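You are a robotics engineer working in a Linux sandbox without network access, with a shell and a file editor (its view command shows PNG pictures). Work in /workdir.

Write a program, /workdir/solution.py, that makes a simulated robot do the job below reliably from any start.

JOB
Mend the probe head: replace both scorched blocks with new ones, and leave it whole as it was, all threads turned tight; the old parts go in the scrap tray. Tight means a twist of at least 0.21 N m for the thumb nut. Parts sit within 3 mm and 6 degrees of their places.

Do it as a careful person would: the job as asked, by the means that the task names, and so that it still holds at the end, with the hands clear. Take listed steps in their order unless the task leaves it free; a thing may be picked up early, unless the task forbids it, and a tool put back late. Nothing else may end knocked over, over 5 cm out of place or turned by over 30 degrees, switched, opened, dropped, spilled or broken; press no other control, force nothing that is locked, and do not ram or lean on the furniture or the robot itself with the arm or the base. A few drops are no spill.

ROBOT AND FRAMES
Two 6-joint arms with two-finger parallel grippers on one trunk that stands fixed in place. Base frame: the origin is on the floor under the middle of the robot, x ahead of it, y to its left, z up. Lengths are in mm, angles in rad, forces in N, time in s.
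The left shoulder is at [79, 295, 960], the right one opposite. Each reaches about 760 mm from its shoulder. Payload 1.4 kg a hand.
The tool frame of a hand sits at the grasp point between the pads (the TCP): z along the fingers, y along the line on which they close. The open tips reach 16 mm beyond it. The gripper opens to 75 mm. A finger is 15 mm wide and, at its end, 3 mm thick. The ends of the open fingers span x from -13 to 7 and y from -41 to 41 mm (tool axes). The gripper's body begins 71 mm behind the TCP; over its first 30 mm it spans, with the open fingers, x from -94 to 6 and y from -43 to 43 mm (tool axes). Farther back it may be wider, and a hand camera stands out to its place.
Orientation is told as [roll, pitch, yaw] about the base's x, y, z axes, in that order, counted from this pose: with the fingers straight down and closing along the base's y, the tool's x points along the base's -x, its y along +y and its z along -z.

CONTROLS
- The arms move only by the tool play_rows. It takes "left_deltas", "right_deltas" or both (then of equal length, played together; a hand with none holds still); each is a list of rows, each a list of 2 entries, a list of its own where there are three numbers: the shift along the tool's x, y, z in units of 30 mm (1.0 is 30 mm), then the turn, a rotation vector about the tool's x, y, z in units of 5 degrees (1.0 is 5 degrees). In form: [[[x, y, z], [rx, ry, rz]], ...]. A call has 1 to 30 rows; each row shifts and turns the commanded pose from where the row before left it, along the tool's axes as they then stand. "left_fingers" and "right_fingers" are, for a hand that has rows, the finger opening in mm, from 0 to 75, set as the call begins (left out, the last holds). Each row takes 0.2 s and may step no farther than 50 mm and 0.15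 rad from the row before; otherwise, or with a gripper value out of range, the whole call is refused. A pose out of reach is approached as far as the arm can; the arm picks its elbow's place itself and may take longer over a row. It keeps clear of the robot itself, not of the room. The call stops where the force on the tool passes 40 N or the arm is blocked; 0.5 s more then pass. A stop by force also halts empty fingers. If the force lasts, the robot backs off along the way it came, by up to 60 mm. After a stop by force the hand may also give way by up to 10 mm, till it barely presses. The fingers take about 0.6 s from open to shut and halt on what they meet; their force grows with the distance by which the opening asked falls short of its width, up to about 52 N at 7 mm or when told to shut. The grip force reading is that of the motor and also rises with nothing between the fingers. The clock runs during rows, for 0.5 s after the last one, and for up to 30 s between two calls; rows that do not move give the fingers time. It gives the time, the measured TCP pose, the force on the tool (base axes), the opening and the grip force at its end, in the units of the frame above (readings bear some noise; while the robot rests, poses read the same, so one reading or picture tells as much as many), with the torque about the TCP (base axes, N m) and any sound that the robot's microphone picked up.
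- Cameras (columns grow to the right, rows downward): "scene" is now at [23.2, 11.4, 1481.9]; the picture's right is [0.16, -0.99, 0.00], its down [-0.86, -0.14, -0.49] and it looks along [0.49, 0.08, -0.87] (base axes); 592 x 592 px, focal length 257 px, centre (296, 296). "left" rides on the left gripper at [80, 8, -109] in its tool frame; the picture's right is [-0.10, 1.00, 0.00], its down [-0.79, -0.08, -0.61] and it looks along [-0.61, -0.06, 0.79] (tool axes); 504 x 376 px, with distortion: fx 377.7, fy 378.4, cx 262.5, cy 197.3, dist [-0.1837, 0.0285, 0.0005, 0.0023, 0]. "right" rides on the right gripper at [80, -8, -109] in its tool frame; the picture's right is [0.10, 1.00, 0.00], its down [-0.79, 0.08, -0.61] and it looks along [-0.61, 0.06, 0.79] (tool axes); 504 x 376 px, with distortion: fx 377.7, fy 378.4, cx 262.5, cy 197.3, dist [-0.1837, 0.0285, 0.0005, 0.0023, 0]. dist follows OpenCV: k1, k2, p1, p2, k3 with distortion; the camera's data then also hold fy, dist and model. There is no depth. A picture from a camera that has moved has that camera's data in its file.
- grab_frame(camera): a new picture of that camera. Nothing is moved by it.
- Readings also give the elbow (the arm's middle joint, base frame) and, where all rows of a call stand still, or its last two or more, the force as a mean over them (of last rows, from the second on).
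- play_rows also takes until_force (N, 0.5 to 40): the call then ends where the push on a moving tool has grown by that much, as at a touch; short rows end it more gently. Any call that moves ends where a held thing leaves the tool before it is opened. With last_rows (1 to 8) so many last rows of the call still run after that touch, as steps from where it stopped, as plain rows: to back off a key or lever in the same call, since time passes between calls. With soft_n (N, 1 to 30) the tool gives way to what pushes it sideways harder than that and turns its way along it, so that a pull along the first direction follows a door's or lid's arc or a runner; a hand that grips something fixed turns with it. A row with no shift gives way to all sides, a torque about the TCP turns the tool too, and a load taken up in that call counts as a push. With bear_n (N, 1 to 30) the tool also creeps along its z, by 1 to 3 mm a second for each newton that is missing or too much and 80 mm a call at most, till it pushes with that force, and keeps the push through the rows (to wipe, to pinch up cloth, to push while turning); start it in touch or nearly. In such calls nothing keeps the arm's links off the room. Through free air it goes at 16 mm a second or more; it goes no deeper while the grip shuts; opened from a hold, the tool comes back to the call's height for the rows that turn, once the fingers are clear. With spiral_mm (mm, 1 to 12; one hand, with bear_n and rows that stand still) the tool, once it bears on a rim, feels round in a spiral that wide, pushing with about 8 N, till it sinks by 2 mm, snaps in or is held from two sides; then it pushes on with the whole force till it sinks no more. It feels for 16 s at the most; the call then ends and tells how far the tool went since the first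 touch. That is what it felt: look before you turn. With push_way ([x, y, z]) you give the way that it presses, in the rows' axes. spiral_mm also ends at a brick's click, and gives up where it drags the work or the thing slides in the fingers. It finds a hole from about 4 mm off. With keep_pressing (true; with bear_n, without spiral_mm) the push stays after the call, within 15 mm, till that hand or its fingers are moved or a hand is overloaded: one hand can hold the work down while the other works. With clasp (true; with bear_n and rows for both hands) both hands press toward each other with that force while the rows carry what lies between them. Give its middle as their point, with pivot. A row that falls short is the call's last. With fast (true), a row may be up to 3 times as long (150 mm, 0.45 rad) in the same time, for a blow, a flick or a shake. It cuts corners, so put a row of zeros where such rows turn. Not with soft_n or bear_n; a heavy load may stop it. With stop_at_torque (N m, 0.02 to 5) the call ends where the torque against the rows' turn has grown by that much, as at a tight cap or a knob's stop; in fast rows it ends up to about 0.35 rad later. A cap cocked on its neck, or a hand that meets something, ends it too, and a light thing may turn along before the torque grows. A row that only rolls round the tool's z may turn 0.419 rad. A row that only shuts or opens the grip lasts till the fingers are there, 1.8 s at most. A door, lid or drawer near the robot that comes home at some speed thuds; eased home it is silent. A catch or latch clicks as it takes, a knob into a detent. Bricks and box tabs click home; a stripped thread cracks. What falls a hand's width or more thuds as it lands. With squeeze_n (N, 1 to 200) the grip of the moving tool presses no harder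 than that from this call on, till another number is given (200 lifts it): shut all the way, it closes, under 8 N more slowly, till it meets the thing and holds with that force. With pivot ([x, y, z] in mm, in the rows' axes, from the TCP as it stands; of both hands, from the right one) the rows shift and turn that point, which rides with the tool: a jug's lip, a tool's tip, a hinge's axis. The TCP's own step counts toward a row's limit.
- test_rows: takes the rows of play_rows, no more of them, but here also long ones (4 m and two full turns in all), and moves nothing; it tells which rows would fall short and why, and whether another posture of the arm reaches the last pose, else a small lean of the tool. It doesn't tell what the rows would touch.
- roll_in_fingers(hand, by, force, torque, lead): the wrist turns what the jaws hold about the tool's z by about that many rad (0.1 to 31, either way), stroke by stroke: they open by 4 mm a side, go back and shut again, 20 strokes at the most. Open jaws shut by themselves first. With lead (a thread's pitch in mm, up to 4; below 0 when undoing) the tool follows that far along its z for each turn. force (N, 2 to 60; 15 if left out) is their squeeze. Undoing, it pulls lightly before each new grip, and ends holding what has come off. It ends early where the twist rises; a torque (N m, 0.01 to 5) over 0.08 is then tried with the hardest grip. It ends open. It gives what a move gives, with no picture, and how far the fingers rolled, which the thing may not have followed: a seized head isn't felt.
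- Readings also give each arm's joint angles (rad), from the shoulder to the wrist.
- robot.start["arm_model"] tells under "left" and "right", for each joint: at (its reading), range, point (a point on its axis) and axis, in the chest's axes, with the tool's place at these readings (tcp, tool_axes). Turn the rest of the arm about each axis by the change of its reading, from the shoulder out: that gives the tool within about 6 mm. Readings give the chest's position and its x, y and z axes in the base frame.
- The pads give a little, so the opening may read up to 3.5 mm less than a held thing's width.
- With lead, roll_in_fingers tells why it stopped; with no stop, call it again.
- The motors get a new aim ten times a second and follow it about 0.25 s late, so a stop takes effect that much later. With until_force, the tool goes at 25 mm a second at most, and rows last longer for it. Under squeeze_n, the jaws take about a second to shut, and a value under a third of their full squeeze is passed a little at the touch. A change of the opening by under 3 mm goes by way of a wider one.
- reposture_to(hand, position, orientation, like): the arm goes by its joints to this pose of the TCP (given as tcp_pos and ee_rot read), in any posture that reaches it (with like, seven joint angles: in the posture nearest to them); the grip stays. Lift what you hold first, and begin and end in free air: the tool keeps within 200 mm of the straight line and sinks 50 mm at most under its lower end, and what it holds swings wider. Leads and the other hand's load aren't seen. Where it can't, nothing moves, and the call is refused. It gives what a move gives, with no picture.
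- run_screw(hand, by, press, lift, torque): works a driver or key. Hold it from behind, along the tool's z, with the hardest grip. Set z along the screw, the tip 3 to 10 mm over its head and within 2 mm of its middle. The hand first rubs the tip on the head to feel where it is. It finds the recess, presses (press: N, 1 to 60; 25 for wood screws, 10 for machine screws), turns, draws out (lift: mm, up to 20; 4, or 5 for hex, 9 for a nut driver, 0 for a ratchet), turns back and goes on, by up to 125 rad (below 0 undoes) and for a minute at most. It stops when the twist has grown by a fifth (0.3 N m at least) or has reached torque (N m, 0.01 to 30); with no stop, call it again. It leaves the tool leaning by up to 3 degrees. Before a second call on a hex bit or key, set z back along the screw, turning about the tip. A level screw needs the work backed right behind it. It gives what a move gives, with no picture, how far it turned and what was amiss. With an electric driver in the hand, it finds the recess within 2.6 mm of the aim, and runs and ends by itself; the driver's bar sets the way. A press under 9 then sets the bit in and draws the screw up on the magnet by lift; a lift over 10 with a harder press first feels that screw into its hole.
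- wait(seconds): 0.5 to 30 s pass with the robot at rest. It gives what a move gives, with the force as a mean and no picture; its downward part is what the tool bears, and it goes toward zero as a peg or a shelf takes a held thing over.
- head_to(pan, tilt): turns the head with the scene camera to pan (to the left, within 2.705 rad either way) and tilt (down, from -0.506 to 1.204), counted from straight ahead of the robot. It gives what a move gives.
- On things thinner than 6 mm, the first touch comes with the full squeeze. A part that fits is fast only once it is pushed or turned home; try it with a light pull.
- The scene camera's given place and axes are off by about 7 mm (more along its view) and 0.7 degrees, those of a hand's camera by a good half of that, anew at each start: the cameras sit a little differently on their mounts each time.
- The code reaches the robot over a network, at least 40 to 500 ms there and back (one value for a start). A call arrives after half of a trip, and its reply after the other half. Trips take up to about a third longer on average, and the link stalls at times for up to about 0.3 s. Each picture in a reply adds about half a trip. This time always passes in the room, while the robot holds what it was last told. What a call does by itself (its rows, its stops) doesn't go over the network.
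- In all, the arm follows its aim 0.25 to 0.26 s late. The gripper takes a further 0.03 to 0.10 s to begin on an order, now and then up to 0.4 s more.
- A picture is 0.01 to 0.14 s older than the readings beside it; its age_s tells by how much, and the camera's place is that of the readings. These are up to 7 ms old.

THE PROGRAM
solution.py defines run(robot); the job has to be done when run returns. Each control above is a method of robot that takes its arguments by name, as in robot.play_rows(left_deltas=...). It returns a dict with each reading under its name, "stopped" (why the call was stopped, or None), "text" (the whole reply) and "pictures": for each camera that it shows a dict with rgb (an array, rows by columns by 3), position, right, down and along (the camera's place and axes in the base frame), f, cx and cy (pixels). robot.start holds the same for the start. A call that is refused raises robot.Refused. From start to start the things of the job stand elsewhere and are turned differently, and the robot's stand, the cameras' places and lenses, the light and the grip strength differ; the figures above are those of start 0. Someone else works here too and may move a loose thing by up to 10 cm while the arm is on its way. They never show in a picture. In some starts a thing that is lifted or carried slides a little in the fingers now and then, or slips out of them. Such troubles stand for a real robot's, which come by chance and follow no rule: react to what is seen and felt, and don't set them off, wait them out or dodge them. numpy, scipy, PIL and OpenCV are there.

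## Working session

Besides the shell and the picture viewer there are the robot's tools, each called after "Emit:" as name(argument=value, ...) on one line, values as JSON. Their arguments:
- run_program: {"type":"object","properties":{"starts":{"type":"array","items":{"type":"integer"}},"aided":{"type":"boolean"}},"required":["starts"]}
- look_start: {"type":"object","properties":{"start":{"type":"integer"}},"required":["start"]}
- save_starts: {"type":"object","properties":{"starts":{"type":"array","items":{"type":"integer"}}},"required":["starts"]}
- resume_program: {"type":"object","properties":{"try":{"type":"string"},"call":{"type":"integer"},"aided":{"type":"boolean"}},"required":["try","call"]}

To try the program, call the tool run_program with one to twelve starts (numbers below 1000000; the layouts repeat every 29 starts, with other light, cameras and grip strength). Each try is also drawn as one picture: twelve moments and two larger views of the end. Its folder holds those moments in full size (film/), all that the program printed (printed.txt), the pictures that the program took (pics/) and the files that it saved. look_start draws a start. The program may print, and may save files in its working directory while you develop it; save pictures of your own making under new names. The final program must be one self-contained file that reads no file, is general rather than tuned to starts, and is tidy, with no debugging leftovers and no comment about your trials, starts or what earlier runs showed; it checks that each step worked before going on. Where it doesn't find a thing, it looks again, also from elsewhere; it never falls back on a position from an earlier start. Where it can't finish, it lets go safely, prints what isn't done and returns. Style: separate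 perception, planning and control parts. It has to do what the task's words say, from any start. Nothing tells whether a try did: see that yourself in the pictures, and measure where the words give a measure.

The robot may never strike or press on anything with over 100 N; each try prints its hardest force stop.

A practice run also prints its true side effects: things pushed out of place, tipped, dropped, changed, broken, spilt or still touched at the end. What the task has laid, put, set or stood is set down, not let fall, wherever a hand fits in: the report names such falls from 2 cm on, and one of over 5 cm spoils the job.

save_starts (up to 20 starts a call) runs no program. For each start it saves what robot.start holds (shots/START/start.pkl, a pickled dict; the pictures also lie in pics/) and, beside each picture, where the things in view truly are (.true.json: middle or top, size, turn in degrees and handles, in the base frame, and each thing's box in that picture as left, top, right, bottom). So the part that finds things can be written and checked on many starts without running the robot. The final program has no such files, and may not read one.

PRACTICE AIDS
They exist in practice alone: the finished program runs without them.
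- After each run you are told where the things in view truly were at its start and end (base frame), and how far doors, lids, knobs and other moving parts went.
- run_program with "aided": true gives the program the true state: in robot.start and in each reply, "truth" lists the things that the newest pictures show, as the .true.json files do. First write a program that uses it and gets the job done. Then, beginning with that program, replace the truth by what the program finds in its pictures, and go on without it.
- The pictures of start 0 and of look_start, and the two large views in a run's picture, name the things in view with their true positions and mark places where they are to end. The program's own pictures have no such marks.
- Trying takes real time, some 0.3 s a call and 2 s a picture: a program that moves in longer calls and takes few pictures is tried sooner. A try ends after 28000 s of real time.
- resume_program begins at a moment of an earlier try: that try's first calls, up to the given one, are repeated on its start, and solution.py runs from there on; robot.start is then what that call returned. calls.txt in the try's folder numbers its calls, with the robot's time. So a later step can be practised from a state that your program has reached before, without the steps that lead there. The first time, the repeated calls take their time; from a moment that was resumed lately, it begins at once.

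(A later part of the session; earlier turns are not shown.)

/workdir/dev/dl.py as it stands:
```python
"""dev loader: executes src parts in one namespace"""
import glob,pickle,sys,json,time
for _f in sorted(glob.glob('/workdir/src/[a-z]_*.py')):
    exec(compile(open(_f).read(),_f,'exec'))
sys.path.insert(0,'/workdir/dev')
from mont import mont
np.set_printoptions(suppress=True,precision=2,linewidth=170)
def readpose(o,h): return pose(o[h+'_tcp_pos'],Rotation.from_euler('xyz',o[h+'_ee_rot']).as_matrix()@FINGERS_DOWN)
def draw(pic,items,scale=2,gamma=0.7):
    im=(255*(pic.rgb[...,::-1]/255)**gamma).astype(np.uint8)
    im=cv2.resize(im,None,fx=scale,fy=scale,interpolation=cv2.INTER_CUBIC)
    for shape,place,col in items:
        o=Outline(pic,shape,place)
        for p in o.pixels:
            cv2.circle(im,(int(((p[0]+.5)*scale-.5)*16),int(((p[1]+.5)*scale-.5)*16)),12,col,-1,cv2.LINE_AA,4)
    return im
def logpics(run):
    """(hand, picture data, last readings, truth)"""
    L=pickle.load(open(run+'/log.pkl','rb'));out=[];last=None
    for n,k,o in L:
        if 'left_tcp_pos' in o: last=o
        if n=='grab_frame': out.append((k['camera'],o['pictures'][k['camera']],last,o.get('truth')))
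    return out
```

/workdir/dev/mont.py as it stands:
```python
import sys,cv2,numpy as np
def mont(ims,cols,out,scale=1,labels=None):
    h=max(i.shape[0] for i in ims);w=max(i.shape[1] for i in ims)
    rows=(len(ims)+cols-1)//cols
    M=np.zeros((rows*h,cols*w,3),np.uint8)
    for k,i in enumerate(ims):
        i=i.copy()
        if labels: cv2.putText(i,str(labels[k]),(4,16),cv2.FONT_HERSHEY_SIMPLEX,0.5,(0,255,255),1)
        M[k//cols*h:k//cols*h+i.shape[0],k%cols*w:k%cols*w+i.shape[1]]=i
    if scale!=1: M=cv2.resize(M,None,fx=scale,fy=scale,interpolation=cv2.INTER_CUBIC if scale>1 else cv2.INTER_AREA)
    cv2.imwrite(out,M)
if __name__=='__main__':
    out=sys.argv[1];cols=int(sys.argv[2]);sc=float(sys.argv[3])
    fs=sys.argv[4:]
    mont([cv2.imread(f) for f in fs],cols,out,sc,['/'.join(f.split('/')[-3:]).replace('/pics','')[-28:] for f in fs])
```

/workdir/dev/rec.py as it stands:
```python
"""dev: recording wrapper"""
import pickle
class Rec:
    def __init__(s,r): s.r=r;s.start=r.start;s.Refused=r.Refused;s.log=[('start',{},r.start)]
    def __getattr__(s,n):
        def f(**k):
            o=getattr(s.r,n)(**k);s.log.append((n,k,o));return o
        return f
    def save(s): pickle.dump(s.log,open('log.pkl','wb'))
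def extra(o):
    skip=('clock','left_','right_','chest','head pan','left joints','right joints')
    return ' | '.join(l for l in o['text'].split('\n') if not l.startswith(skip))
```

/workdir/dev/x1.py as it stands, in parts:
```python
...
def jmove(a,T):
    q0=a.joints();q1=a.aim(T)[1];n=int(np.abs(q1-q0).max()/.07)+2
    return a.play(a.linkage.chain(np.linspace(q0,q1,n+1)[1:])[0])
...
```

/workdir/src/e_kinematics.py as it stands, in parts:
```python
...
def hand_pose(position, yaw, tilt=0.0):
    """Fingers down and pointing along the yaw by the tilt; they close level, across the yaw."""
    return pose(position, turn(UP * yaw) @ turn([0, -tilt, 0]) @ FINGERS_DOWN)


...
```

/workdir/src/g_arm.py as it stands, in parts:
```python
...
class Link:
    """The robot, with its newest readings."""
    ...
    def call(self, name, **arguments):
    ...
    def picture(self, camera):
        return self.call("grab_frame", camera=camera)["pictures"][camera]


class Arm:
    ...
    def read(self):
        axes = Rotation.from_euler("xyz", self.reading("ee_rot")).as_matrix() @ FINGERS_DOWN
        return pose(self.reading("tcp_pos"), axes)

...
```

```bash
cd /workdir; cat > solution.py <<'EOF'
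import sys; sys.path.insert(0,'/workdir/dev')
from x1 import *
def run(robot):
    robot=Rec(robot)
    try: go(robot)
    finally: robot.save()
def park(a,az):
    s=a.linkage.shoulder
    return hand_pose([s[0]+150*math.cos(az),s[1]+150*math.sin(az),990],az)
def go(robot):
    link=Link(robot);L,R=Arm(link,'left'),Arm(link,'right')
    for a,sg in((L,1),(R,-1)):
        d=a.read()[:3,3]-a.linkage.shoulder
        r=jmove(a,park(a,math.atan2(d[1],d[0])));r=r or jmove(a,park(a,sg*15*DEG))
        if r: print(a.side,r)
    link.picture('scene')
    link.call('head_to',pan=0.0,tilt=1.0);link.picture('scene')
    for a,sg in((L,1),(R,-1)):
        r=jmove(a,park(a,sg*70*DEG))
        if r: print(a.side,r)
    link.picture('scene')
EOF
```

```text
(no output)
```

Emit:
run_program(starts=[0,1,2,3,4,5,6,7,8,10,16,23], aided=true)

```text
start 0: the program ran to its end; ended at 20 s after 10 calls; force stops 0; side effects: none; picture: runs/012_start0/film.png
truly, at the start (base frame, mm): guard plate middle [460.0, 35.0, 757.0], turned -45.0 degrees; probe block middle [592.0, -173.0, 743.0], turned 57.0 degrees; probe block middle [446.0, 49.0, 747.0], turned -45.0 degrees; probe block middle [622.0, -98.0, 743.0], turned 129.0 degrees; probe block middle [500.0, -5.0, 747.0], turned -45.0 degrees; thumb nut middle [393.0, 102.0, 769.0], turned -45.0 degrees; thumb nut middle [526.0, -31.0, 769.0], turned -45.0 degrees; scorched block middle [419.0, 76.0, 747.0], turned -45.0 degrees; scorched block middle [473.0, 22.0, 747.0], turned -45.0 degrees; scrap tray top [353.0, 265.0, 724.0], turned -43.0 degrees; scrap tray middle [353.0, 265.0, 735.0], turned -43.0 degrees; green spares tray middle [609.0, -146.0, 728.0], turned -33.0 degrees
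truly, at the end (base frame, mm): guard plate middle [460.0, 35.0, 757.0], turned -45.0 degrees; probe block middle [592.0, -173.0, 743.0], turned 57.0 degrees; probe block middle [446.0, 49.0, 747.0], turned -45.0 degrees; probe block middle [622.0, -98.0, 743.0], turned 129.0 degrees; probe block middle [500.0, -5.0, 747.0], turned -45.0 degrees; thumb nut middle [393.0, 102.0, 769.0], turned -45.0 degrees; thumb nut middle [526.0, -31.0, 769.0], turned -45.0 degrees; scorched block middle [419.0, 76.0, 747.0], turned -45.0 degrees; scorched block middle [473.0, 22.0, 747.0], turned -45.0 degrees; scrap tray top [353.0, 265.0, 724.0], turned -43.0 degrees; mailer right outer wall middle [-18.0, 499.0, 721.0], turned to 0.0 degrees (shut 90.0, open 0.0); mailer right front ear middle [-88.0, 439.0, 721.0], turned to -0.0 degrees (shut 90.0, open 0.0); mailer back wall middle [-47.0, 660.0, 721.0], turned to -0.0 degrees (shut 90.0, open 0.0); mailer middle [-113.0, 594.0, 721.0], turned -45.0 degrees; scrap tray middle [353.0, 265.0, 735.0], turned -43.0 degrees; mailer front wall middle [-179.0, 528.0, 721.0], turned to 0.0 degrees (shut 90.0, open 0.0)
truly, parts that move: mailer right outer wall turns from 90 (shut) to 0 (open) degrees: 0 at the start, 0 to 0 on the way, 0 at the end; mailer right front ear turns from 90 (shut) to 0 (open) degrees: -0 at the start, -0 to -0 on the way, -0 at the end; mailer right back ear turns from 90 (shut) to 0 (open) degrees: 0 at the start, 0 to 0 on the way, 0 at the end; mailer right lid wing turns from 90 (shut) to 0 (open) degrees: 0 at the start, 0 to 0 on the way, 0 at the end; mailer back wall turns from 90 (shut) to 0 (open) degrees: -0 at the start, -0 to -0 on the way, -0 at the end; mailer front wall turns from 90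 (shut) to 0 (open) degrees: 0 at the start, 0 to 0 on the way, 0 at the end

start 1: the program ran to its end; ended at 22 s after 10 calls; force stops 0; side effects: none; picture: runs/012_start1/film.png
truly, at the start (base frame, mm): guard plate middle [424.0, 0.0, 757.0], turned -45.0 degrees; probe block middle [506.0, -237.0, 743.0], turned 81.0 degrees; probe block middle [411.0, 13.0, 747.0], turned -45.0 degrees; probe block middle [548.0, -183.0, 743.0], turned -94.0 degrees; probe block middle [465.0, -40.0, 747.0], turned -45.0 degrees; thumb nut middle [358.0, 66.0, 769.0], turned -45.0 degrees; thumb nut middle [491.0, -67.0, 769.0], turned -45.0 degrees; scorched block middle [384.0, 40.0, 747.0], turned -45.0 degrees; scorched block middle [438.0, -14.0, 747.0], turned -45.0 degrees; scrap tray top [231.0, 203.0, 724.0], turned -49.0 degrees; scrap tray middle [231.0, 203.0, 735.0], turned -49.0 degrees; leaflet middle [592.0, 194.0, 853.0], turned -34.0 degrees; green spares tray middle [540.0, -192.0, 728.0], turned -63.0 degrees
truly, at the end (base frame, mm): guard plate middle [424.0, 0.0, 757.0], turned -45.0 degrees; probe block middle [506.0, -237.0, 743.0], turned 81.0 degrees; probe block middle [411.0, 13.0, 747.0], turned -45.0 degrees; probe block middle [548.0, -183.0, 743.0], turned -94.0 degrees; probe block middle [465.0, -40.0, 747.0], turned -45.0 degrees; thumb nut middle [358.0, 66.0, 769.0], turned -45.0 degrees; thumb nut middle [491.0, -67.0, 769.0], turned -45.0 degrees; scorched block middle [384.0, 40.0, 747.0], turned -45.0 degrees; scorched block middle [438.0, -14.0, 747.0], turned -45.0 degrees; scrap tray top [231.0, 203.0, 724.0], turned -49.0 degrees; mailer right back ear middle [7.0, 533.0, 721.0], turned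 to 0.0 degrees (shut 90.0, open 0.0); mailer right outer wall middle [-53.0, 463.0, 721.0], turned to 0.0 degrees (shut 90.0, open 0.0); mailer right front ear middle [-123.0, 404.0, 721.0], turned to -0.0 degrees (shut 90.0, open 0.0); scrap tray middle [231.0, 203.0, 735.0], turned -49.0 degrees; mailer back wall middle [-82.0, 625.0, 721.0], turned to -0.0 degrees (shut 90.0, open 0.0); mailer middle [-148.0, 559.0, 721.0], turned -45.0 degrees
truly, parts that move: mailer right outer wall turns from 90 (shut) to 0 (open) degrees: 0 at the start, 0 to 0 on the way, 0 at the end; mailer right front ear turns from 90 (shut) to 0 (open) degrees: -0 at the start, -0 to -0 on the way, -0 at the end; mailer right back ear turns from 90 (shut) to 0 (open) degrees: 0 at the start, 0 to 0 on the way, 0 at the end; mailer right lid wing turns from 90 (shut) to 0 (open) degrees: 0 at the start, 0 to 0 on the way, 0 at the end; mailer back wall turns from 90 (shut) to 0 (open) degrees: -0 at the start, -0 to -0 on the way, -0 at the end

start 2: the program ran to its end; ended at 21 s after 10 calls; force stops 0; side effects: none; picture: runs/012_start2/film.png
truly, at the start (base frame, mm): guard plate middle [500.0, -50.0, 757.0], turned -90.0 degrees; probe block middle [477.0, -320.0, 743.0], turned 7.0 degrees; probe block middle [541.0, -312.0, 743.0], turned 13.0 degrees; probe block middle [500.0, -107.0, 747.0], turned -90.0 degrees; thumb nut middle [500.0, 44.0, 769.0], turned -90.0 degrees; thumb nut middle [500.0, -144.0, 769.0], turned -90.0 degrees; scorched block middle [500.0, 7.0, 747.0], turned -90.0 degrees; scorched block middle [500.0, -69.0, 747.0], turned -90.0 degrees; scrap tray top [562.0, 153.0, 724.0], turned -100.0 degrees; scrap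 tray middle [562.0, 153.0, 735.0], turned -100.0 degrees; green spares tray middle [509.0, -316.0, 728.0], turned -83.0 degrees; fuse carton middle [430.0, 435.0, 728.0], turned -95.0 degrees; screw carton middle [530.0, 438.0, 728.0], turned -87.0 degrees
truly, at the end (base frame, mm): guard plate middle [500.0, -50.0, 757.0], turned -90.0 degrees; probe block middle [477.0, -320.0, 743.0], turned 7.0 degrees; probe block middle [541.0, -312.0, 743.0], turned 13.0 degrees; thumb nut middle [500.0, 44.0, 769.0], turned -90.0 degrees; thumb nut middle [500.0, -144.0, 769.0], turned -90.0 degrees; scorched block middle [500.0, 7.0, 747.0], turned -90.0 degrees; scrap tray top [562.0, 153.0, 724.0], turned -100.0 degrees; fuse carton middle [430.0, 435.0, 728.0], turned -95.0 degrees; mailer right front ear middle [398.0, 623.0, 721.0], turned to -0.0 degrees (shut 90.0, open 0.0)
truly, parts that move: mailer right front ear turns from 90 (shut) to 0 (open) degrees: -0 at the start, -0 to -0 on the way, -0 at the end; mailer right inner wall turns from 90 (shut) to 0 (open) degrees: 0 at the start, 0 to 0 on the way, 0 at the end
right stopped in row 14 (right hand): the arm was blocked; the commanded pose is now the measured one

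start 3: the program ran to its end; ended at 24 s after 10 calls; force stops 0; side effects: none; picture: runs/012_start3/film.png
truly, at the start (base frame, mm): guard plate middle [424.0, 0.0, 757.0], turned -45.0 degrees; probe block middle [539.0, -222.0, 743.0], turned 45.0 degrees; probe block middle [411.0, 13.0, 747.0], turned -45.0 degrees; probe block middle [588.0, -162.0, 743.0], turned 86.0 degrees; probe block middle [465.0, -40.0, 747.0], turned -45.0 degrees; thumb nut middle [358.0, 66.0, 769.0], turned -45.0 degrees; thumb nut middle [491.0, -67.0, 769.0], turned -45.0 degrees; scorched block middle [384.0, 40.0, 747.0], turned -45.0 degrees; scorched block middle [438.0, -14.0, 747.0], turned -45.0 degrees; scrap tray top [218.0, 151.0, 724.0], turned -70.0 degrees; scrap tray middle [218.0, 151.0, 735.0], turned -70.0 degrees; leaflet middle [615.0, 162.0, 853.0], turned -65.0 degrees; green spares tray middle [562.0, -200.0, 728.0], turned -45.0 degrees
truly, at the end (base frame, mm): guard plate middle [424.0, 0.0, 757.0], turned -45.0 degrees; probe block middle [539.0, -222.0, 743.0], turned 45.0 degrees; probe block middle [411.0, 13.0, 747.0], turned -45.0 degrees; probe block middle [588.0, -162.0, 743.0], turned 86.0 degrees; probe block middle [465.0, -40.0, 747.0], turned -45.0 degrees; thumb nut middle [358.0, 66.0, 769.0], turned -45.0 degrees; thumb nut middle [491.0, -67.0, 769.0], turned -45.0 degrees; scorched block middle [384.0, 40.0, 747.0], turned -45.0 degrees; scorched block middle [438.0, -14.0, 747.0], turned -45.0 degrees; scrap tray top [218.0, 151.0, 724.0], turned -70.0 degrees; mailer right back ear middle [7.0, 533.0, 721.0], turned to 0.0 degrees (shut 90.0, open 0.0); mailer right outer wall middle [-53.0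, 463.0, 721.0], turned to 0.0 degrees (shut 90.0, open 0.0); mailer right front ear middle [-123.0, 404.0, 721.0], turned to -0.0 degrees (shut 90.0, open 0.0); mailer back wall middle [-82.0, 625.0, 721.0], turned to -0.0 degrees (shut 90.0, open 0.0); mailer middle [-148.0, 559.0, 721.0], turned -45.0 degrees; scrap tray middle [218.0, 151.0, 735.0], turned -70.0 degrees
truly, parts that move: mailer right outer wall turns from 90 (shut) to 0 (open) degrees: 0 at the start, 0 to 0 on the way, 0 at the end; mailer right back ear turns from 90 (shut) to 0 (open) degrees: 0 at the start, 0 to 0 on the way, 0 at the end; mailer right lid wing turns from 90 (shut) to 0 (open) degrees: 0 at the start, 0 to 0 on the way, 0 at the end; mailer right front ear turns from 90 (shut) to 0 (open) degrees: -0 at the start, -0 to -0 on the way, -0 at the end; mailer back wall turns from 90 (shut) to 0 (open) degrees: -0 at the start, -0 to -0 on the way, -0 at the end

start 4: the program ran to its end; ended at 25 s after 10 calls; force stops 0; side effects: none; picture: runs/012_start4/film.png
truly, at the start (base frame, mm): guard plate middle [460.0, -35.0, 757.0], turned -45.0 degrees; probe block middle [593.0, -157.0, 743.0], turned -77.0 degrees; probe block middle [446.0, -22.0, 747.0], turned -45.0 degrees; probe block middle [631.0, -182.0, 743.0], turned 146.0 degrees; probe block middle [500.0, -76.0, 747.0], turned -45.0 degrees; thumb nut middle [393.0, 31.0, 769.0], turned -45.0 degrees; thumb nut middle [526.0, -102.0, 769.0], turned -45.0 degrees; scorched block middle [419.0, 5.0, 747.0], turned -45.0 degrees; scorched block middle [473.0, -49.0, 747.0], turned -45.0 degrees; scrap tray top [271.0, 136.0, 724.0], turned -54.0 degrees; scrap tray middle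 [271.0, 136.0, 735.0], turned -54.0 degrees; leaflet middle [612.0, 178.0, 853.0], turned -24.0 degrees; green spares tray middle [583.0, -208.0, 728.0], turned -32.0 degrees
truly, at the end (base frame, mm): guard plate middle [460.0, -35.0, 757.0], turned -45.0 degrees; probe block middle [593.0, -157.0, 743.0], turned -77.0 degrees; probe block middle [446.0, -22.0, 747.0], turned -45.0 degrees; probe block middle [631.0, -182.0, 743.0], turned 146.0 degrees; thumb nut middle [393.0, 31.0, 769.0], turned -45.0 degrees; thumb nut middle [526.0, -102.0, 769.0], turned -45.0 degrees; scorched block middle [419.0, 5.0, 747.0], turned -45.0 degrees; scorched block middle [473.0, -49.0, 747.0], turned -45.0 degrees; scrap tray top [271.0, 136.0, 724.0], turned -54.0 degrees; mailer right front ear middle [-88.0, 368.0, 721.0], turned to -0.0 degrees (shut 90.0, open 0.0); mailer back wall middle [-47.0, 589.0, 721.0], turned to -0.0 degrees (shut 90.0, open 0.0); mailer lid middle [17.0, 654.0, 721.0], turned to -0.0 degrees (shut 90.0, open 0.0); mailer middle [-113.0, 523.0, 721.0], turned -45.0 degrees; mailer front wall middle [-179.0, 458.0, 721.0], turned to 0.0 degrees (shut 90.0, open 0.0); scrap tray middle [271.0, 136.0, 735.0], turned -54.0 degrees
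truly, parts that move: mailer right front ear turns from 90 (shut) to 0 (open) degrees: -0 at the start, -0 to -0 on the way, -0 at the end; mailer right lid wing turns from 90 (shut) to 0 (open) degrees: 0 at the start, 0 to 0 on the way, 0 at the end; mailer back wall turns from 90 (shut) to 0 (open) degrees: -0 at the start, -0 to -0 on the way, -0 at the end; mailer lid turns from 90 (shut) to 0 (open) degrees: -0 at the start, -0 to -0 on the way, -0 at the end; mailer tuck flap turns from 90 (shut) to 0 (open) degrees: -0 at the start, -0 to -0 on the way, -0 at the end; mailer front wall turns from 90 (shut) to 0 (open) degrees: 0 at the start, 0 to 0 on the way, 0 at the end

start 5: the program ran to its end; ended at 20 s after 10 calls; force stops 0; side effects: none; picture: runs/012_start5/film.png
truly, at the start (base frame, mm): guard plate middle [424.0, 0.0, 757.0], turned -45.0 degrees; probe block middle [628.0, -179.0, 743.0], turned 32.0 degrees; probe block middle [411.0, 13.0, 747.0], turned -45.0 degrees; probe block middle [682.0, -145.0, 743.0], turned 38.0 degrees; probe block middle [465.0, -40.0, 747.0], turned -45.0 degrees; thumb nut middle [358.0, 66.0, 769.0], turned -45.0 degrees; thumb nut middle [491.0, -66.0, 769.0], turned -45.0 degrees; scorched block middle [384.0, 40.0, 747.0], turned -45.0 degrees; scorched block middle [438.0, -13.0, 747.0], turned -45.0 degrees; scrap tray top [198.0, 121.0, 724.0], turned -44.0 degrees; scrap tray middle [198.0, 121.0, 735.0], turned -44.0 degrees; leaflet middle [663.0, 161.0, 853.0], turned -35.0 degrees
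truly, at the end (base frame, mm): guard plate middle [424.0, 0.0, 757.0], turned -45.0 degrees; probe block middle [628.0, -179.0, 743.0], turned 32.0 degrees; probe block middle [411.0, 13.0, 747.0], turned -45.0 degrees; probe block middle [682.0, -145.0, 743.0], turned 38.0 degrees; probe block middle [465.0, -40.0, 747.0], turned -45.0 degrees; thumb nut middle [358.0, 66.0, 769.0], turned -45.0 degrees; thumb nut middle [491.0, -66.0, 769.0], turned -45.0 degrees; scorched block middle [384.0, 40.0, 747.0], turned -45.0 degrees; scorched block middle [438.0, -13.0, 747.0], turned -45.0 degrees; scrap tray top [198.0, 121.0, 724.0], turned -44.0 degrees; mailer right back ear middle [6.0, 533.0, 721.0], turned to 0.0 degrees (shut 90.0, open 0.0); mailer right outer wall middle [-53.0, 463.0, 721.0], turned to 0.0 degrees (shut 90.0, open 0.0); mailer right front ear middle [-123.0, 404.0, 721.0], turned to -0.0 degrees (shut 90.0, open 0.0); mailer back wall middle [-83.0, 624.0, 721.0], turned to -0.0 degrees (shut 90.0, open 0.0); mailer middle [-148.0, 559.0, 721.0], turned -45.0 degrees; mailer front wall middle [-214.0, 493.0, 721.0], turned to 0.0 degrees (shut 90.0, open 0.0)
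truly, parts that move: mailer right outer wall turns from 90 (shut) to 0 (open) degrees: 0 at the start, 0 to 0 on the way, 0 at the end; mailer right back ear turns from 90 (shut) to 0 (open) degrees: 0 at the start, 0 to 0 on the way, 0 at the end; mailer right lid wing turns from 90 (shut) to 0 (open) degrees: 0 at the start, 0 to 0 on the way, 0 at the end; mailer right front ear turns from 90 (shut) to 0 (open) degrees: -0 at the start, -0 to -0 on the way, -0 at the end; mailer back wall turns from 90 (shut) to 0 (open) degrees: -0 at the start, -0 to -0 on the way, -0 at the end; mailer lid turns from 90 (shut) to 0 (open) degrees: -0 at the start, -0 to -0 on the way, -0 at the end; mailer front wall turns from 90 (shut) to 0 (open) degrees: 0 at the start, 0 to 0 on the way, 0 at the end

start 6: the program ran to its end; ended at 20 s after 10 calls; force stops 0; side effects: none; picture: runs/012_start6/film.png
truly, at the start (base frame, mm): guard plate middle [460.0, 35.0, 757.0], turned -45.0 degrees; probe block middle [614.0, -185.0, 743.0], turned -136.0 degrees; probe block middle [446.0, 49.0, 747.0], turned -45.0 degrees; probe block middle [637.0, -85.0, 743.0], turned 132.0 degrees; probe block middle [500.0, -5.0, 747.0], turned -45.0 degrees; thumb nut middle [393.0, 102.0, 769.0], turned -45.0 degrees; thumb nut middle [526.0, -31.0, 769.0], turned -45.0 degrees; scorched block middle [419.0, 76.0, 747.0], turned -45.0 degrees; scorched block middle [473.0, 22.0, 747.0], turned -45.0 degrees; scrap tray top [297.0, 151.0, 724.0], turned 138.0 degrees; scrap tray middle [297.0, 151.0, 735.0], turned 138.0 degrees; leaflet middle [562.0, 241.0, 853.0], turned -37.0 degrees
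truly, at the end (base frame, mm): guard plate middle [460.0, 35.0, 757.0], turned -45.0 degrees; probe block middle [614.0, -185.0, 743.0], turned -136.0 degrees; probe block middle [446.0, 49.0, 747.0], turned -45.0 degrees; probe block middle [637.0, -85.0, 743.0], turned 132.0 degrees; probe block middle [500.0, -5.0, 747.0], turned -45.0 degrees; thumb nut middle [393.0, 102.0, 769.0], turned -45.0 degrees; thumb nut middle [526.0, -31.0, 769.0], turned -45.0 degrees; scorched block middle [419.0, 76.0, 747.0], turned -45.0 degrees; scorched block middle [473.0, 22.0, 747.0], turned -45.0 degrees; scrap tray top [297.0, 151.0, 724.0], turned 138.0 degrees; mailer right outer wall middle [-18.0, 499.0, 721.0], turned to 0.0 degrees (shut 90.0, open 0.0); mailer right front ear middle [-88.0, 439.0, 721.0], turned to -0.0 degrees (shut 90.0, open 0.0); mailer middle [-113.0, 594.0, 721.0], turned -45.0 degrees; mailer front wall middle [-179.0, 528.0, 721.0], turned to 0.0 degrees (shut 90.0, open 0.0); scrap tray middle [297.0, 151.0, 735.0], turned 138.0 degrees
truly, parts that move: mailer right outer wall turns from 90 (shut) to 0 (open) degrees: 0 at the start, 0 to 0 on the way, 0 at the end; mailer right front ear turns from 90 (shut) to 0 (open) degrees: -0 at the start, -0 to -0 on the way, -0 at the end; mailer right back ear turns from 90 (shut) to 0 (open) degrees: 0 at the start, 0 to 0 on the way, 0 at the end; mailer right lid wing turns from 90 (shut) to 0 (open) degrees: 0 at the start, 0 to 0 on the way, 0 at the end; mailer lid turns from 90 (shut) to 0 (open) degrees: -0 at the start, -0 to -0 on the way, -0 at the end; mailer front wall turns from 90 (shut) to 0 (open) degrees: 0 at the start, 0 to 0 on the way, 0 at the end

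start 7: the program ran to its end; ended at 24 s after 10 calls; force stops 0; side effects: none; picture: runs/012_start7/film.png
truly, at the start (base frame, mm): guard plate middle [460.0, -35.0, 757.0], turned -45.0 degrees; probe block middle [569.0, -208.0, 743.0], turned 18.0 degrees; probe block middle [446.0, -22.0, 747.0], turned -45.0 degrees; probe block middle [629.0, -189.0, 743.0], turned 24.0 degrees; probe block middle [500.0, -76.0, 747.0], turned -45.0 degrees; thumb nut middle [393.0, 31.0, 769.0], turned -45.0 degrees; thumb nut middle [526.0, -102.0, 769.0], turned -45.0 degrees; scorched block middle [419.0, 5.0, 747.0], turned -45.0 degrees; scorched block middle [473.0, -49.0, 747.0], turned -45.0 degrees; scrap tray top [326.0, 175.0, 724.0], turned -28.0 degrees; scrap tray middle [326.0, 175.0, 735.0], turned -28.0 degrees; green spares tray middle [599.0, -198.0, 728.0], turned -72.0 degrees; leaflet middle [748.0, 77.0, 853.0], turned -38.0 degrees
truly, at the end (base frame, mm): guard plate middle [460.0, -35.0, 757.0], turned -45.0 degrees; probe block middle [569.0, -208.0, 743.0], turned 18.0 degrees; probe block middle [446.0, -22.0, 747.0], turned -45.0 degrees; probe block middle [629.0, -189.0, 743.0], turned 24.0 degrees; probe block middle [500.0, -76.0, 747.0], turned -45.0 degrees; thumb nut middle [393.0, 31.0, 769.0], turned -45.0 degrees; thumb nut middle [526.0, -102.0, 769.0], turned -45.0 degrees; scorched block middle [419.0, 5.0, 747.0], turned -45.0 degrees; scorched block middle [473.0, -49.0, 747.0], turned -45.0 degrees; scrap tray top [326.0, 175.0, 724.0], turned -28.0 degrees; mailer right front ear middle [-88.0, 368.0, 721.0], turned to -0.0 degrees (shut 90.0, open 0.0); mailer back wall middle [-47.0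, 589.0, 721.0], turned to -0.0 degrees (shut 90.0, open 0.0); mailer middle [-113.0, 523.0, 721.0], turned -45.0 degrees; mailer front wall middle [-179.0, 458.0, 721.0], turned to 0.0 degrees (shut 90.0, open 0.0); scrap tray middle [326.0, 175.0, 735.0], turned -28.0 degrees
truly, parts that move: mailer right front ear turns from 90 (shut) to 0 (open) degrees: -0 at the start, -0 to -0 on the way, -0 at the end; mailer right lid wing turns from 90 (shut) to 0 (open) degrees: 0 at the start, 0 to 0 on the way, 0 at the end; mailer back wall turns from 90 (shut) to 0 (open) degrees: -0 at the start, -0 to -0 on the way, -0 at the end; mailer lid turns from 90 (shut) to 0 (open) degrees: -0 at the start, -0 to -0 on the way, -0 at the end; mailer tuck flap turns from 90 (shut) to 0 (open) degrees: -0 at the start, -0 to -0 on the way, -0 at the end; mailer front wall turns from 90 (shut) to 0 (open) degrees: 0 at the start, 0 to 0 on the way, 0 at the end

start 8: the program ran to its end; ended at 25 s after 10 calls; force stops 0; side effects: none; picture: runs/012_start8/film.png
truly, at the start (base frame, mm): guard plate middle [495.0, 71.0, 757.0], turned -45.0 degrees; probe block middle [642.0, -172.0, 743.0], turned 66.0 degrees; probe block middle [482.0, 84.0, 747.0], turned -45.0 degrees; probe block middle [645.0, -116.0, 743.0], turned 136.0 degrees; probe block middle [535.0, 30.0, 747.0], turned -45.0 degrees; thumb nut middle [429.0, 137.0, 769.0], turned -45.0 degrees; thumb nut middle [561.0, 4.0, 769.0], turned -45.0 degrees; scorched block middle [455.0, 111.0, 747.0], turned -45.0 degrees; scorched block middle [508.0, 57.0, 747.0], turned -45.0 degrees; scrap tray top [290.0, 207.0, 724.0], turned -33.0 degrees; scrap tray middle [290.0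, 207.0, 735.0], turned -33.0 degrees; leaflet middle [602.0, 233.0, 853.0], turned -47.0 degrees; green spares tray middle [655.0, -142.0, 728.0], turned -24.0 degrees
truly, at the end (base frame, mm): guard plate middle [495.0, 71.0, 757.0], turned -45.0 degrees; probe block middle [642.0, -172.0, 743.0], turned 66.0 degrees; probe block middle [482.0, 84.0, 747.0], turned -45.0 degrees; probe block middle [645.0, -116.0, 743.0], turned 136.0 degrees; thumb nut middle [429.0, 137.0, 769.0], turned -45.0 degrees; thumb nut middle [561.0, 4.0, 769.0], turned -45.0 degrees; scorched block middle [455.0, 111.0, 747.0], turned -45.0 degrees; scorched block middle [508.0, 57.0, 747.0], turned -45.0 degrees; scrap tray top [290.0, 207.0, 724.0], turned -33.0 degrees; mailer right outer wall middle [18.0, 534.0, 721.0], turned to 0.0 degrees (shut 90.0, open 0.0); scrap tray middle [290.0, 207.0, 735.0], turned -33.0 degrees; mailer middle [-78.0, 629.0, 721.0], turned -45.0 degrees; mailer front wall middle [-143.0, 564.0, 721.0], turned to 0.0 degrees (shut 90.0, open 0.0)
truly, parts that move: mailer right inner wall turns from 90 (shut) to 0 (open) degrees: 0 at the start, 0 to 0 on the way, 0 at the end; mailer right wall top turns from 90 (shut) to 0 (open) degrees: 0 at the start, 0 to 0 on the way, 0 at the end; mailer right outer wall turns from 90 (shut) to 0 (open) degrees: 0 at the start, 0 to 0 on the way, 0 at the end; mailer right back ear turns from 90 (shut) to 0 (open) degrees: 0 at the start, 0 to 0 on the way, 0 at the end; mailer right lid wing turns from 90 (shut) to 0 (open) degrees: 0 at the start, 0 to 0 on the way, 0 at the end; mailer front wall turns from 90 (shut) to 0 (open) degrees: 0 at the start, 0 to 0 on the way, 0 at the end

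start 10: the program ran to its end; ended at 21 s after 10 calls; force stops 0; side effects: none; picture: runs/012_start10/film.png
truly, at the start (base frame, mm): guard plate middle [495.0, -71.0, 757.0], turned -45.0 degrees; probe block middle [658.0, -233.0, 743.0], turned -111.0 degrees; probe block middle [482.0, -57.0, 747.0], turned -45.0 degrees; probe block middle [695.0, -255.0, 743.0], turned 44.0 degrees; probe block middle [535.0, -111.0, 747.0], turned -45.0 degrees; thumb nut middle [429.0, -4.0, 769.0], turned -45.0 degrees; thumb nut middle [561.0, -137.0, 769.0], turned -45.0 degrees; scorched block middle [508.0, -84.0, 747.0], turned -45.0 degrees; scrap tray top [394.0, 187.0, 724.0], turned -37.0 degrees; scrap tray middle [394.0, 187.0, 735.0], turned -37.0 degrees
truly, at the end (base frame, mm): guard plate middle [495.0, -71.0, 757.0], turned -45.0 degrees; probe block middle [658.0, -233.0, 743.0], turned -111.0 degrees; probe block middle [695.0, -255.0, 743.0], turned 44.0 degrees; thumb nut middle [429.0, -4.0, 769.0], turned -45.0 degrees; thumb nut middle [561.0, -137.0, 769.0], turned -45.0 degrees; scrap tray top [394.0, 187.0, 724.0], turned -37.0 degrees; mailer right lid wing middle [135.0, 537.0, 721.0], turned to 0.0 degrees (shut 90.0, open 0.0); mailer back wall middle [-12.0, 554.0, 721.0], turned to -0.0 degrees (shut 90.0, open 0.0); mailer middle [-78.0, 488.0, 721.0], turned -45.0 degrees; mailer front wall middle [-143.0, 422.0, 721.0], turned to 0.0 degrees (shut 90.0, open 0.0); mailer left back ear middle [-103.0, 643.0, 721.0], turned to 0.0 degrees (shut 90.0, open 0.0); mailer left outer wall middle [-173.0, 583.0, 721.0], turned to 0.0 degrees (shut 90.0, open 0.0); mailer left front ear middle [-233.0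, 513.0, 721.0], turned to -0.0 degrees (shut 90.0, open 0.0); mailer left wall top middle [-198.0, 608.0, 721.0], turned to 0.0 degrees (shut 90.0, open 0.0)
truly, parts that move: mailer back wall turns from 90 (shut) to 0 (open) degrees: -0 at the start, -0 to -0 on the way, -0 at the end; mailer lid turns from 90 (shut) to 0 (open) degrees: -0 at the start, -0 to -0 on the way, -0 at the end; mailer tuck flap turns from 90 (shut) to 0 (open) degrees: -0 at the start, -0 to -0 on the way, -0 at the end; mailer front wall turns from 90 (shut) to 0 (open) degrees: 0 at the start, 0 to 0 on the way, 0 at the end; mailer right lid wing turns from 90 (shut) to 0 (open) degrees: 0 at the start, 0 to 0 on the way, 0 at the end; mailer left back ear turns from 90 (shut) to 0 (open) degrees: 0 at the start, 0 to 0 on the way, 0 at the end; mailer left outer wall turns from 90 (shut) to 0 (open) degrees: 0 at the start, 0 to 0 on the way, 0 at the end; mailer left front ear turns from 90 (shut) to 0 (open) degrees: -0 at the start, -0 to -0 on the way, -0 at the end

start 16: the program ran to its end; ended at 22 s after 10 calls; force stops 0; side effects: none; picture: runs/012_start16/film.png
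truly, at the start (base frame, mm): guard plate middle [460.0, -35.0, 757.0], turned -45.0 degrees; probe block middle [722.0, -171.0, 743.0], turned 82.0 degrees; probe block middle [446.0, -22.0, 747.0], turned -45.0 degrees; probe block middle [704.0, -100.0, 743.0], turned 88.0 degrees; probe block middle [500.0, -76.0, 747.0], turned -45.0 degrees; thumb nut middle [393.0, 31.0, 769.0], turned -45.0 degrees; thumb nut middle [526.0, -102.0, 769.0], turned -45.0 degrees; scorched block middle [419.0, 5.0, 747.0], turned -45.0 degrees; scorched block middle [473.0, -49.0, 747.0], turned -45.0 degrees; scrap tray top [269.0, 124.0, 724.0], turned -47.0 degrees; scrap tray middle [269.0, 124.0, 735.0], turned -47.0 degrees; leaflet middle [497.0, 197.0, 853.0], turned -51.0 degrees; green spares tray middle [699.0, -132.0, 728.0], turned -8.0 degrees
truly, at the end (base frame, mm): guard plate middle [460.0, -35.0, 757.0], turned -45.0 degrees; probe block middle [722.0, -171.0, 743.0], turned 82.0 degrees; probe block middle [446.0, -22.0, 747.0], turned -45.0 degrees; probe block middle [704.0, -100.0, 743.0], turned 88.0 degrees; thumb nut middle [393.0, 31.0, 769.0], turned -45.0 degrees; thumb nut middle [526.0, -102.0, 769.0], turned -45.0 degrees; scorched block middle [419.0, 5.0, 747.0], turned -45.0 degrees; scrap tray top [269.0, 124.0, 724.0], turned -47.0 degrees; mailer right front ear middle [-88.0, 368.0, 721.0], turned to -0.0 degrees (shut 90.0, open 0.0); mailer back wall middle [-47.0, 589.0, 721.0], turned to -0.0 degrees (shut 90.0, open 0.0); mailer lid middle [17.0, 654.0, 721.0], turned to -0.0 degrees (shut 90.0, open 0.0); mailer middle [-113.0, 523.0, 721.0], turned -45.0 degrees; mailer front wall middle [-179.0, 458.0, 721.0], turned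 to 0.0 degrees (shut 90.0, open 0.0); mailer left lid wing middle [-63.0, 736.0, 721.0], turned to 0.0 degrees (shut 90.0, open 0.0); mailer left back ear middle [-138.0, 678.0, 721.0], turned to 0.0 degrees (shut 90.0, open 0.0); scrap tray middle [269.0, 124.0, 735.0], turned -47.0 degrees
truly, parts that move: mailer right front ear turns from 90 (shut) to 0 (open) degrees: -0 at the start, -0 to -0 on the way, -0 at the end; mailer right lid wing turns from 90 (shut) to 0 (open) degrees: 0 at the start, 0 to 0 on the way, 0 at the end; mailer back wall turns from 90 (shut) to 0 (open) degrees: -0 at the start, -0 to -0 on the way, -0 at the end; mailer lid turns from 90 (shut) to 0 (open) degrees: -0 at the start, -0 to -0 on the way, -0 at the end; mailer tuck flap turns from 90 (shut) to 0 (open) degrees: -0 at the start, -0 to -0 on the way, -0 at the end; mailer front wall turns from 90 (shut) to 0 (open) degrees: 0 at the start, 0 to 0 on the way, 0 at the end; mailer left lid wing turns from 90 (shut) to 0 (open) degrees: 0 at the start, 0 to 0 on the way, 0 at the end; mailer left back ear turns from 90 (shut) to 0 (open) degrees: 0 at the start, 0 to 0 on the way, 0 at the end

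start 23: the program ran to its end; ended at 21 s after 10 calls; force stops 0; side effects: none; picture: runs/012_start23/film.png
truly, at the start (base frame, mm): guard plate middle [300.0, -300.0, 757.0], turned -90.0 degrees; probe block middle [239.0, -489.0, 743.0], turned -11.0 degrees; probe block middle [300.0, -281.0, 747.0], turned -90.0 degrees; probe block middle [297.0, -471.0, 743.0], turned 3.0 degrees; probe block middle [300.0, -357.0, 747.0], turned -90.0 degrees; thumb nut middle [300.0, -206.0, 769.0], turned -90.0 degrees; thumb nut middle [300.0, -394.0, 769.0], turned -90.0 degrees; scorched block middle [300.0, -243.0, 747.0], turned -90.0 degrees; scorched block middle [300.0, -319.0, 747.0], turned -90.0 degrees; scrap tray top [263.0, -48.0, 724.0], turned -79.0 degrees; scrap tray middle [263.0, -48.0, 735.0], turned -79.0 degrees; leaflet middle [545.0, -338.0, 853.0], turned -76.0 degrees; green spares tray middle [271.0, -495.0, 728.0], turned -101.0 degrees; fuse carton middle [230.0, 185.0, 728.0], turned -95.0 degrees; screw carton middle [330.0, 188.0, 728.0], turned -87.0 degrees; mailer right inner wall middle [290.0, 296.0, 721.0], turned to 0.0 degrees (shut 90.0, open 0.0)
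truly, at the end (base frame, mm): guard plate middle [300.0, -300.0, 757.0], turned -90.0 degrees; probe block middle [239.0, -489.0, 743.0], turned -11.0 degrees; probe block middle [300.0, -281.0, 747.0], turned -90.0 degrees; probe block middle [297.0, -471.0, 743.0], turned 3.0 degrees; probe block middle [300.0, -357.0, 747.0], turned -90.0 degrees; thumb nut middle [300.0, -206.0, 769.0], turned -90.0 degrees; thumb nut middle [300.0, -394.0, 769.0], turned -90.0 degrees; scorched block middle [300.0, -243.0, 747.0], turned -90.0 degrees; scorched block middle [300.0, -319.0, 747.0], turned -90.0 degrees; scrap tray top [263.0, -48.0, 724.0], turned -79.0 degrees; mailer right front ear middle [198.0, 373.0, 721.0], turned to -0.0 degrees (shut 90.0, open 0.0); mailer front wall middle [197.0, 500.0, 721.0], turned to 0.0 degrees (shut 90.0, open 0.0); green spares tray middle [271.0, -495.0, 728.0], turned -101.0 degrees; mailer right outer wall middle [290.0, 365.0, 721.0], turned to 0.0 degrees (shut 90.0, open 0.0); mailer middle [290.0, 500.0, 721.0], turned -90.0 degrees; mailer right wall top middle [290.0, 330.0, 721.0], turned to 0.0 degrees (shut 90.0, open 0.0)
truly, parts that move: mailer right inner wall turns from 90 (shut) to 0 (open) degrees: 0 at the start, 0 to 0 on the way, 0 at the end; mailer right front ear turns from 90 (shut) to 0 (open) degrees: -0 at the start, -0 to -0 on the way, -0 at the end; mailer right wall top turns from 90 (shut) to 0 (open) degrees: 0 at the start, 0 to 0 on the way, 0 at the end; mailer right outer wall turns from 90 (shut) to 0 (open) degrees: 0 at the start, 0 to 0 on the way, 0 at the end; mailer front wall turns from 90 (shut) to 0 (open) degrees: 0 at the start, 0 to 0 on the way, 0 at the end
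```

```bash
cd /workdir; ls -ld --time-style=full-iso runs/012*; ls runs/012_start0/pics; tail -1 runs/012_start0/calls.txt
```

```text
drwxr-xr-x 4 agent agent 4096 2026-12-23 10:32:38.517081865 +0000 runs/012_start0
drwxr-xr-x 4 agent agent 4096 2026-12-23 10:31:55.685083788 +0000 runs/012_start1
drwxr-xr-x 4 agent agent 4096 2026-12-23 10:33:25.641079748 +0000 runs/012_start10
drwxr-xr-x 4 agent agent 4096 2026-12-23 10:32:40.209081789 +0000 runs/012_start16
drwxr-xr-x 4 agent agent 4096 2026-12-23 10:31:54.417083845 +0000 runs/012_start2
drwxr-xr-x 4 agent agent 4096 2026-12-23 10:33:23.389079850 +0000 runs/012_start23
drwxr-xr-x 4 agent agent 4096 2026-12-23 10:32:42.653081679 +0000 runs/012_start3
drwxr-xr-x 4 agent agent 4096 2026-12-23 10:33:31.229079497 +0000 runs/012_start4
drwxr-xr-x 4 agent agent 4096 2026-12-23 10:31:51.169083991 +0000 runs/012_start5
drwxr-xr-x 4 agent agent 4096 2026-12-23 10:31:51.889083959 +0000 runs/012_start6
drwxr-xr-x 4 agent agent 4096 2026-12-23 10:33:27.705079656 +0000 runs/012_start7
drwxr-xr-x 4 agent agent 4096 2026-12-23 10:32:46.477081507 +0000 runs/012_start8
000_left.json
000_left.png
000_right.json
000_right.png
000_scene.json
000_scene.png
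006_scene.json
006_scene.png
008_scene.json
008_scene.png
012_scene.json
012_scene.png
10 19.5 s grab_frame
```

```bash
cd /workdir
python dev/mont.py v/a.png 4 0.85 runs/012_start{0,1,2,3,4,5,6,7,8,10,16,23}/pics/008_scene.png
```

```text
[ WARN:0@0.030] global loadsave.cpp:275 findDecoder imread_('runs/012_start1/pics/008_scene.png'): can't open/read file: check file path/integrity
[ WARN:0@0.030] global loadsave.cpp:275 findDecoder imread_('runs/012_start2/pics/008_scene.png'): can't open/read file: check file path/integrity
[ WARN:0@0.030] global loadsave.cpp:275 findDecoder imread_('runs/012_start3/pics/008_scene.png'): can't open/read file: check file path/integrity
[ WARN:0@0.030] global loadsave.cpp:275 findDecoder imread_('runs/012_start4/pics/008_scene.png'): can't open/read file: check file path/integrity
[ WARN:0@0.062] global loadsave.cpp:275 findDecoder imread_('runs/012_start7/pics/008_scene.png'): can't open/read file: check file path/integrity
[ WARN:0@0.062] global loadsave.cpp:275 findDecoder imread_('runs/012_start8/pics/008_scene.png'): can't open/read file: check file path/integrity
[ WARN:0@0.062] global loadsave.cpp:275 findDecoder imread_('runs/012_start10/pics/008_scene.png'): can't open/read file: check file path/integrity
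[ WARN:0@0.062] global loadsave.cpp:275 findDecoder imread_('runs/012_start16/pics/008_scene.png'): can't open/read file: check file path/integrity
Traceback (most recent call last):
  File "/workdir/dev/mont.py", line 15, in <module>
    mont([cv2.imread(f) for f in fs],cols,out,sc,['/'.join(f.split('/')[-3:]).replace('/pics','')[-28:] for f in fs])
    ~~~~^^^^^^^^^^^^^^^^^^^^^^^^^^^^^^^^^^^^^^^^^^^^^^^^^^^^^^^^^^^^^^^^^^^^^^^^^^^^^^^^^^^^^^^^^^^^^^^^^^^^^^^^^^^^^
  File "/workdir/dev/mont.py", line 3, in mont
    h=max(i.shape[0] for i in ims);w=max(i.shape[1] for i in ims)
  File "/workdir/dev/mont.py", line 3, in <genexpr>
    h=max(i.shape[0] for i in ims);w=max(i.shape[1] for i in ims)
          ^^^^^^^
AttributeError: 'NoneType' object has no attribute 'shape'
```

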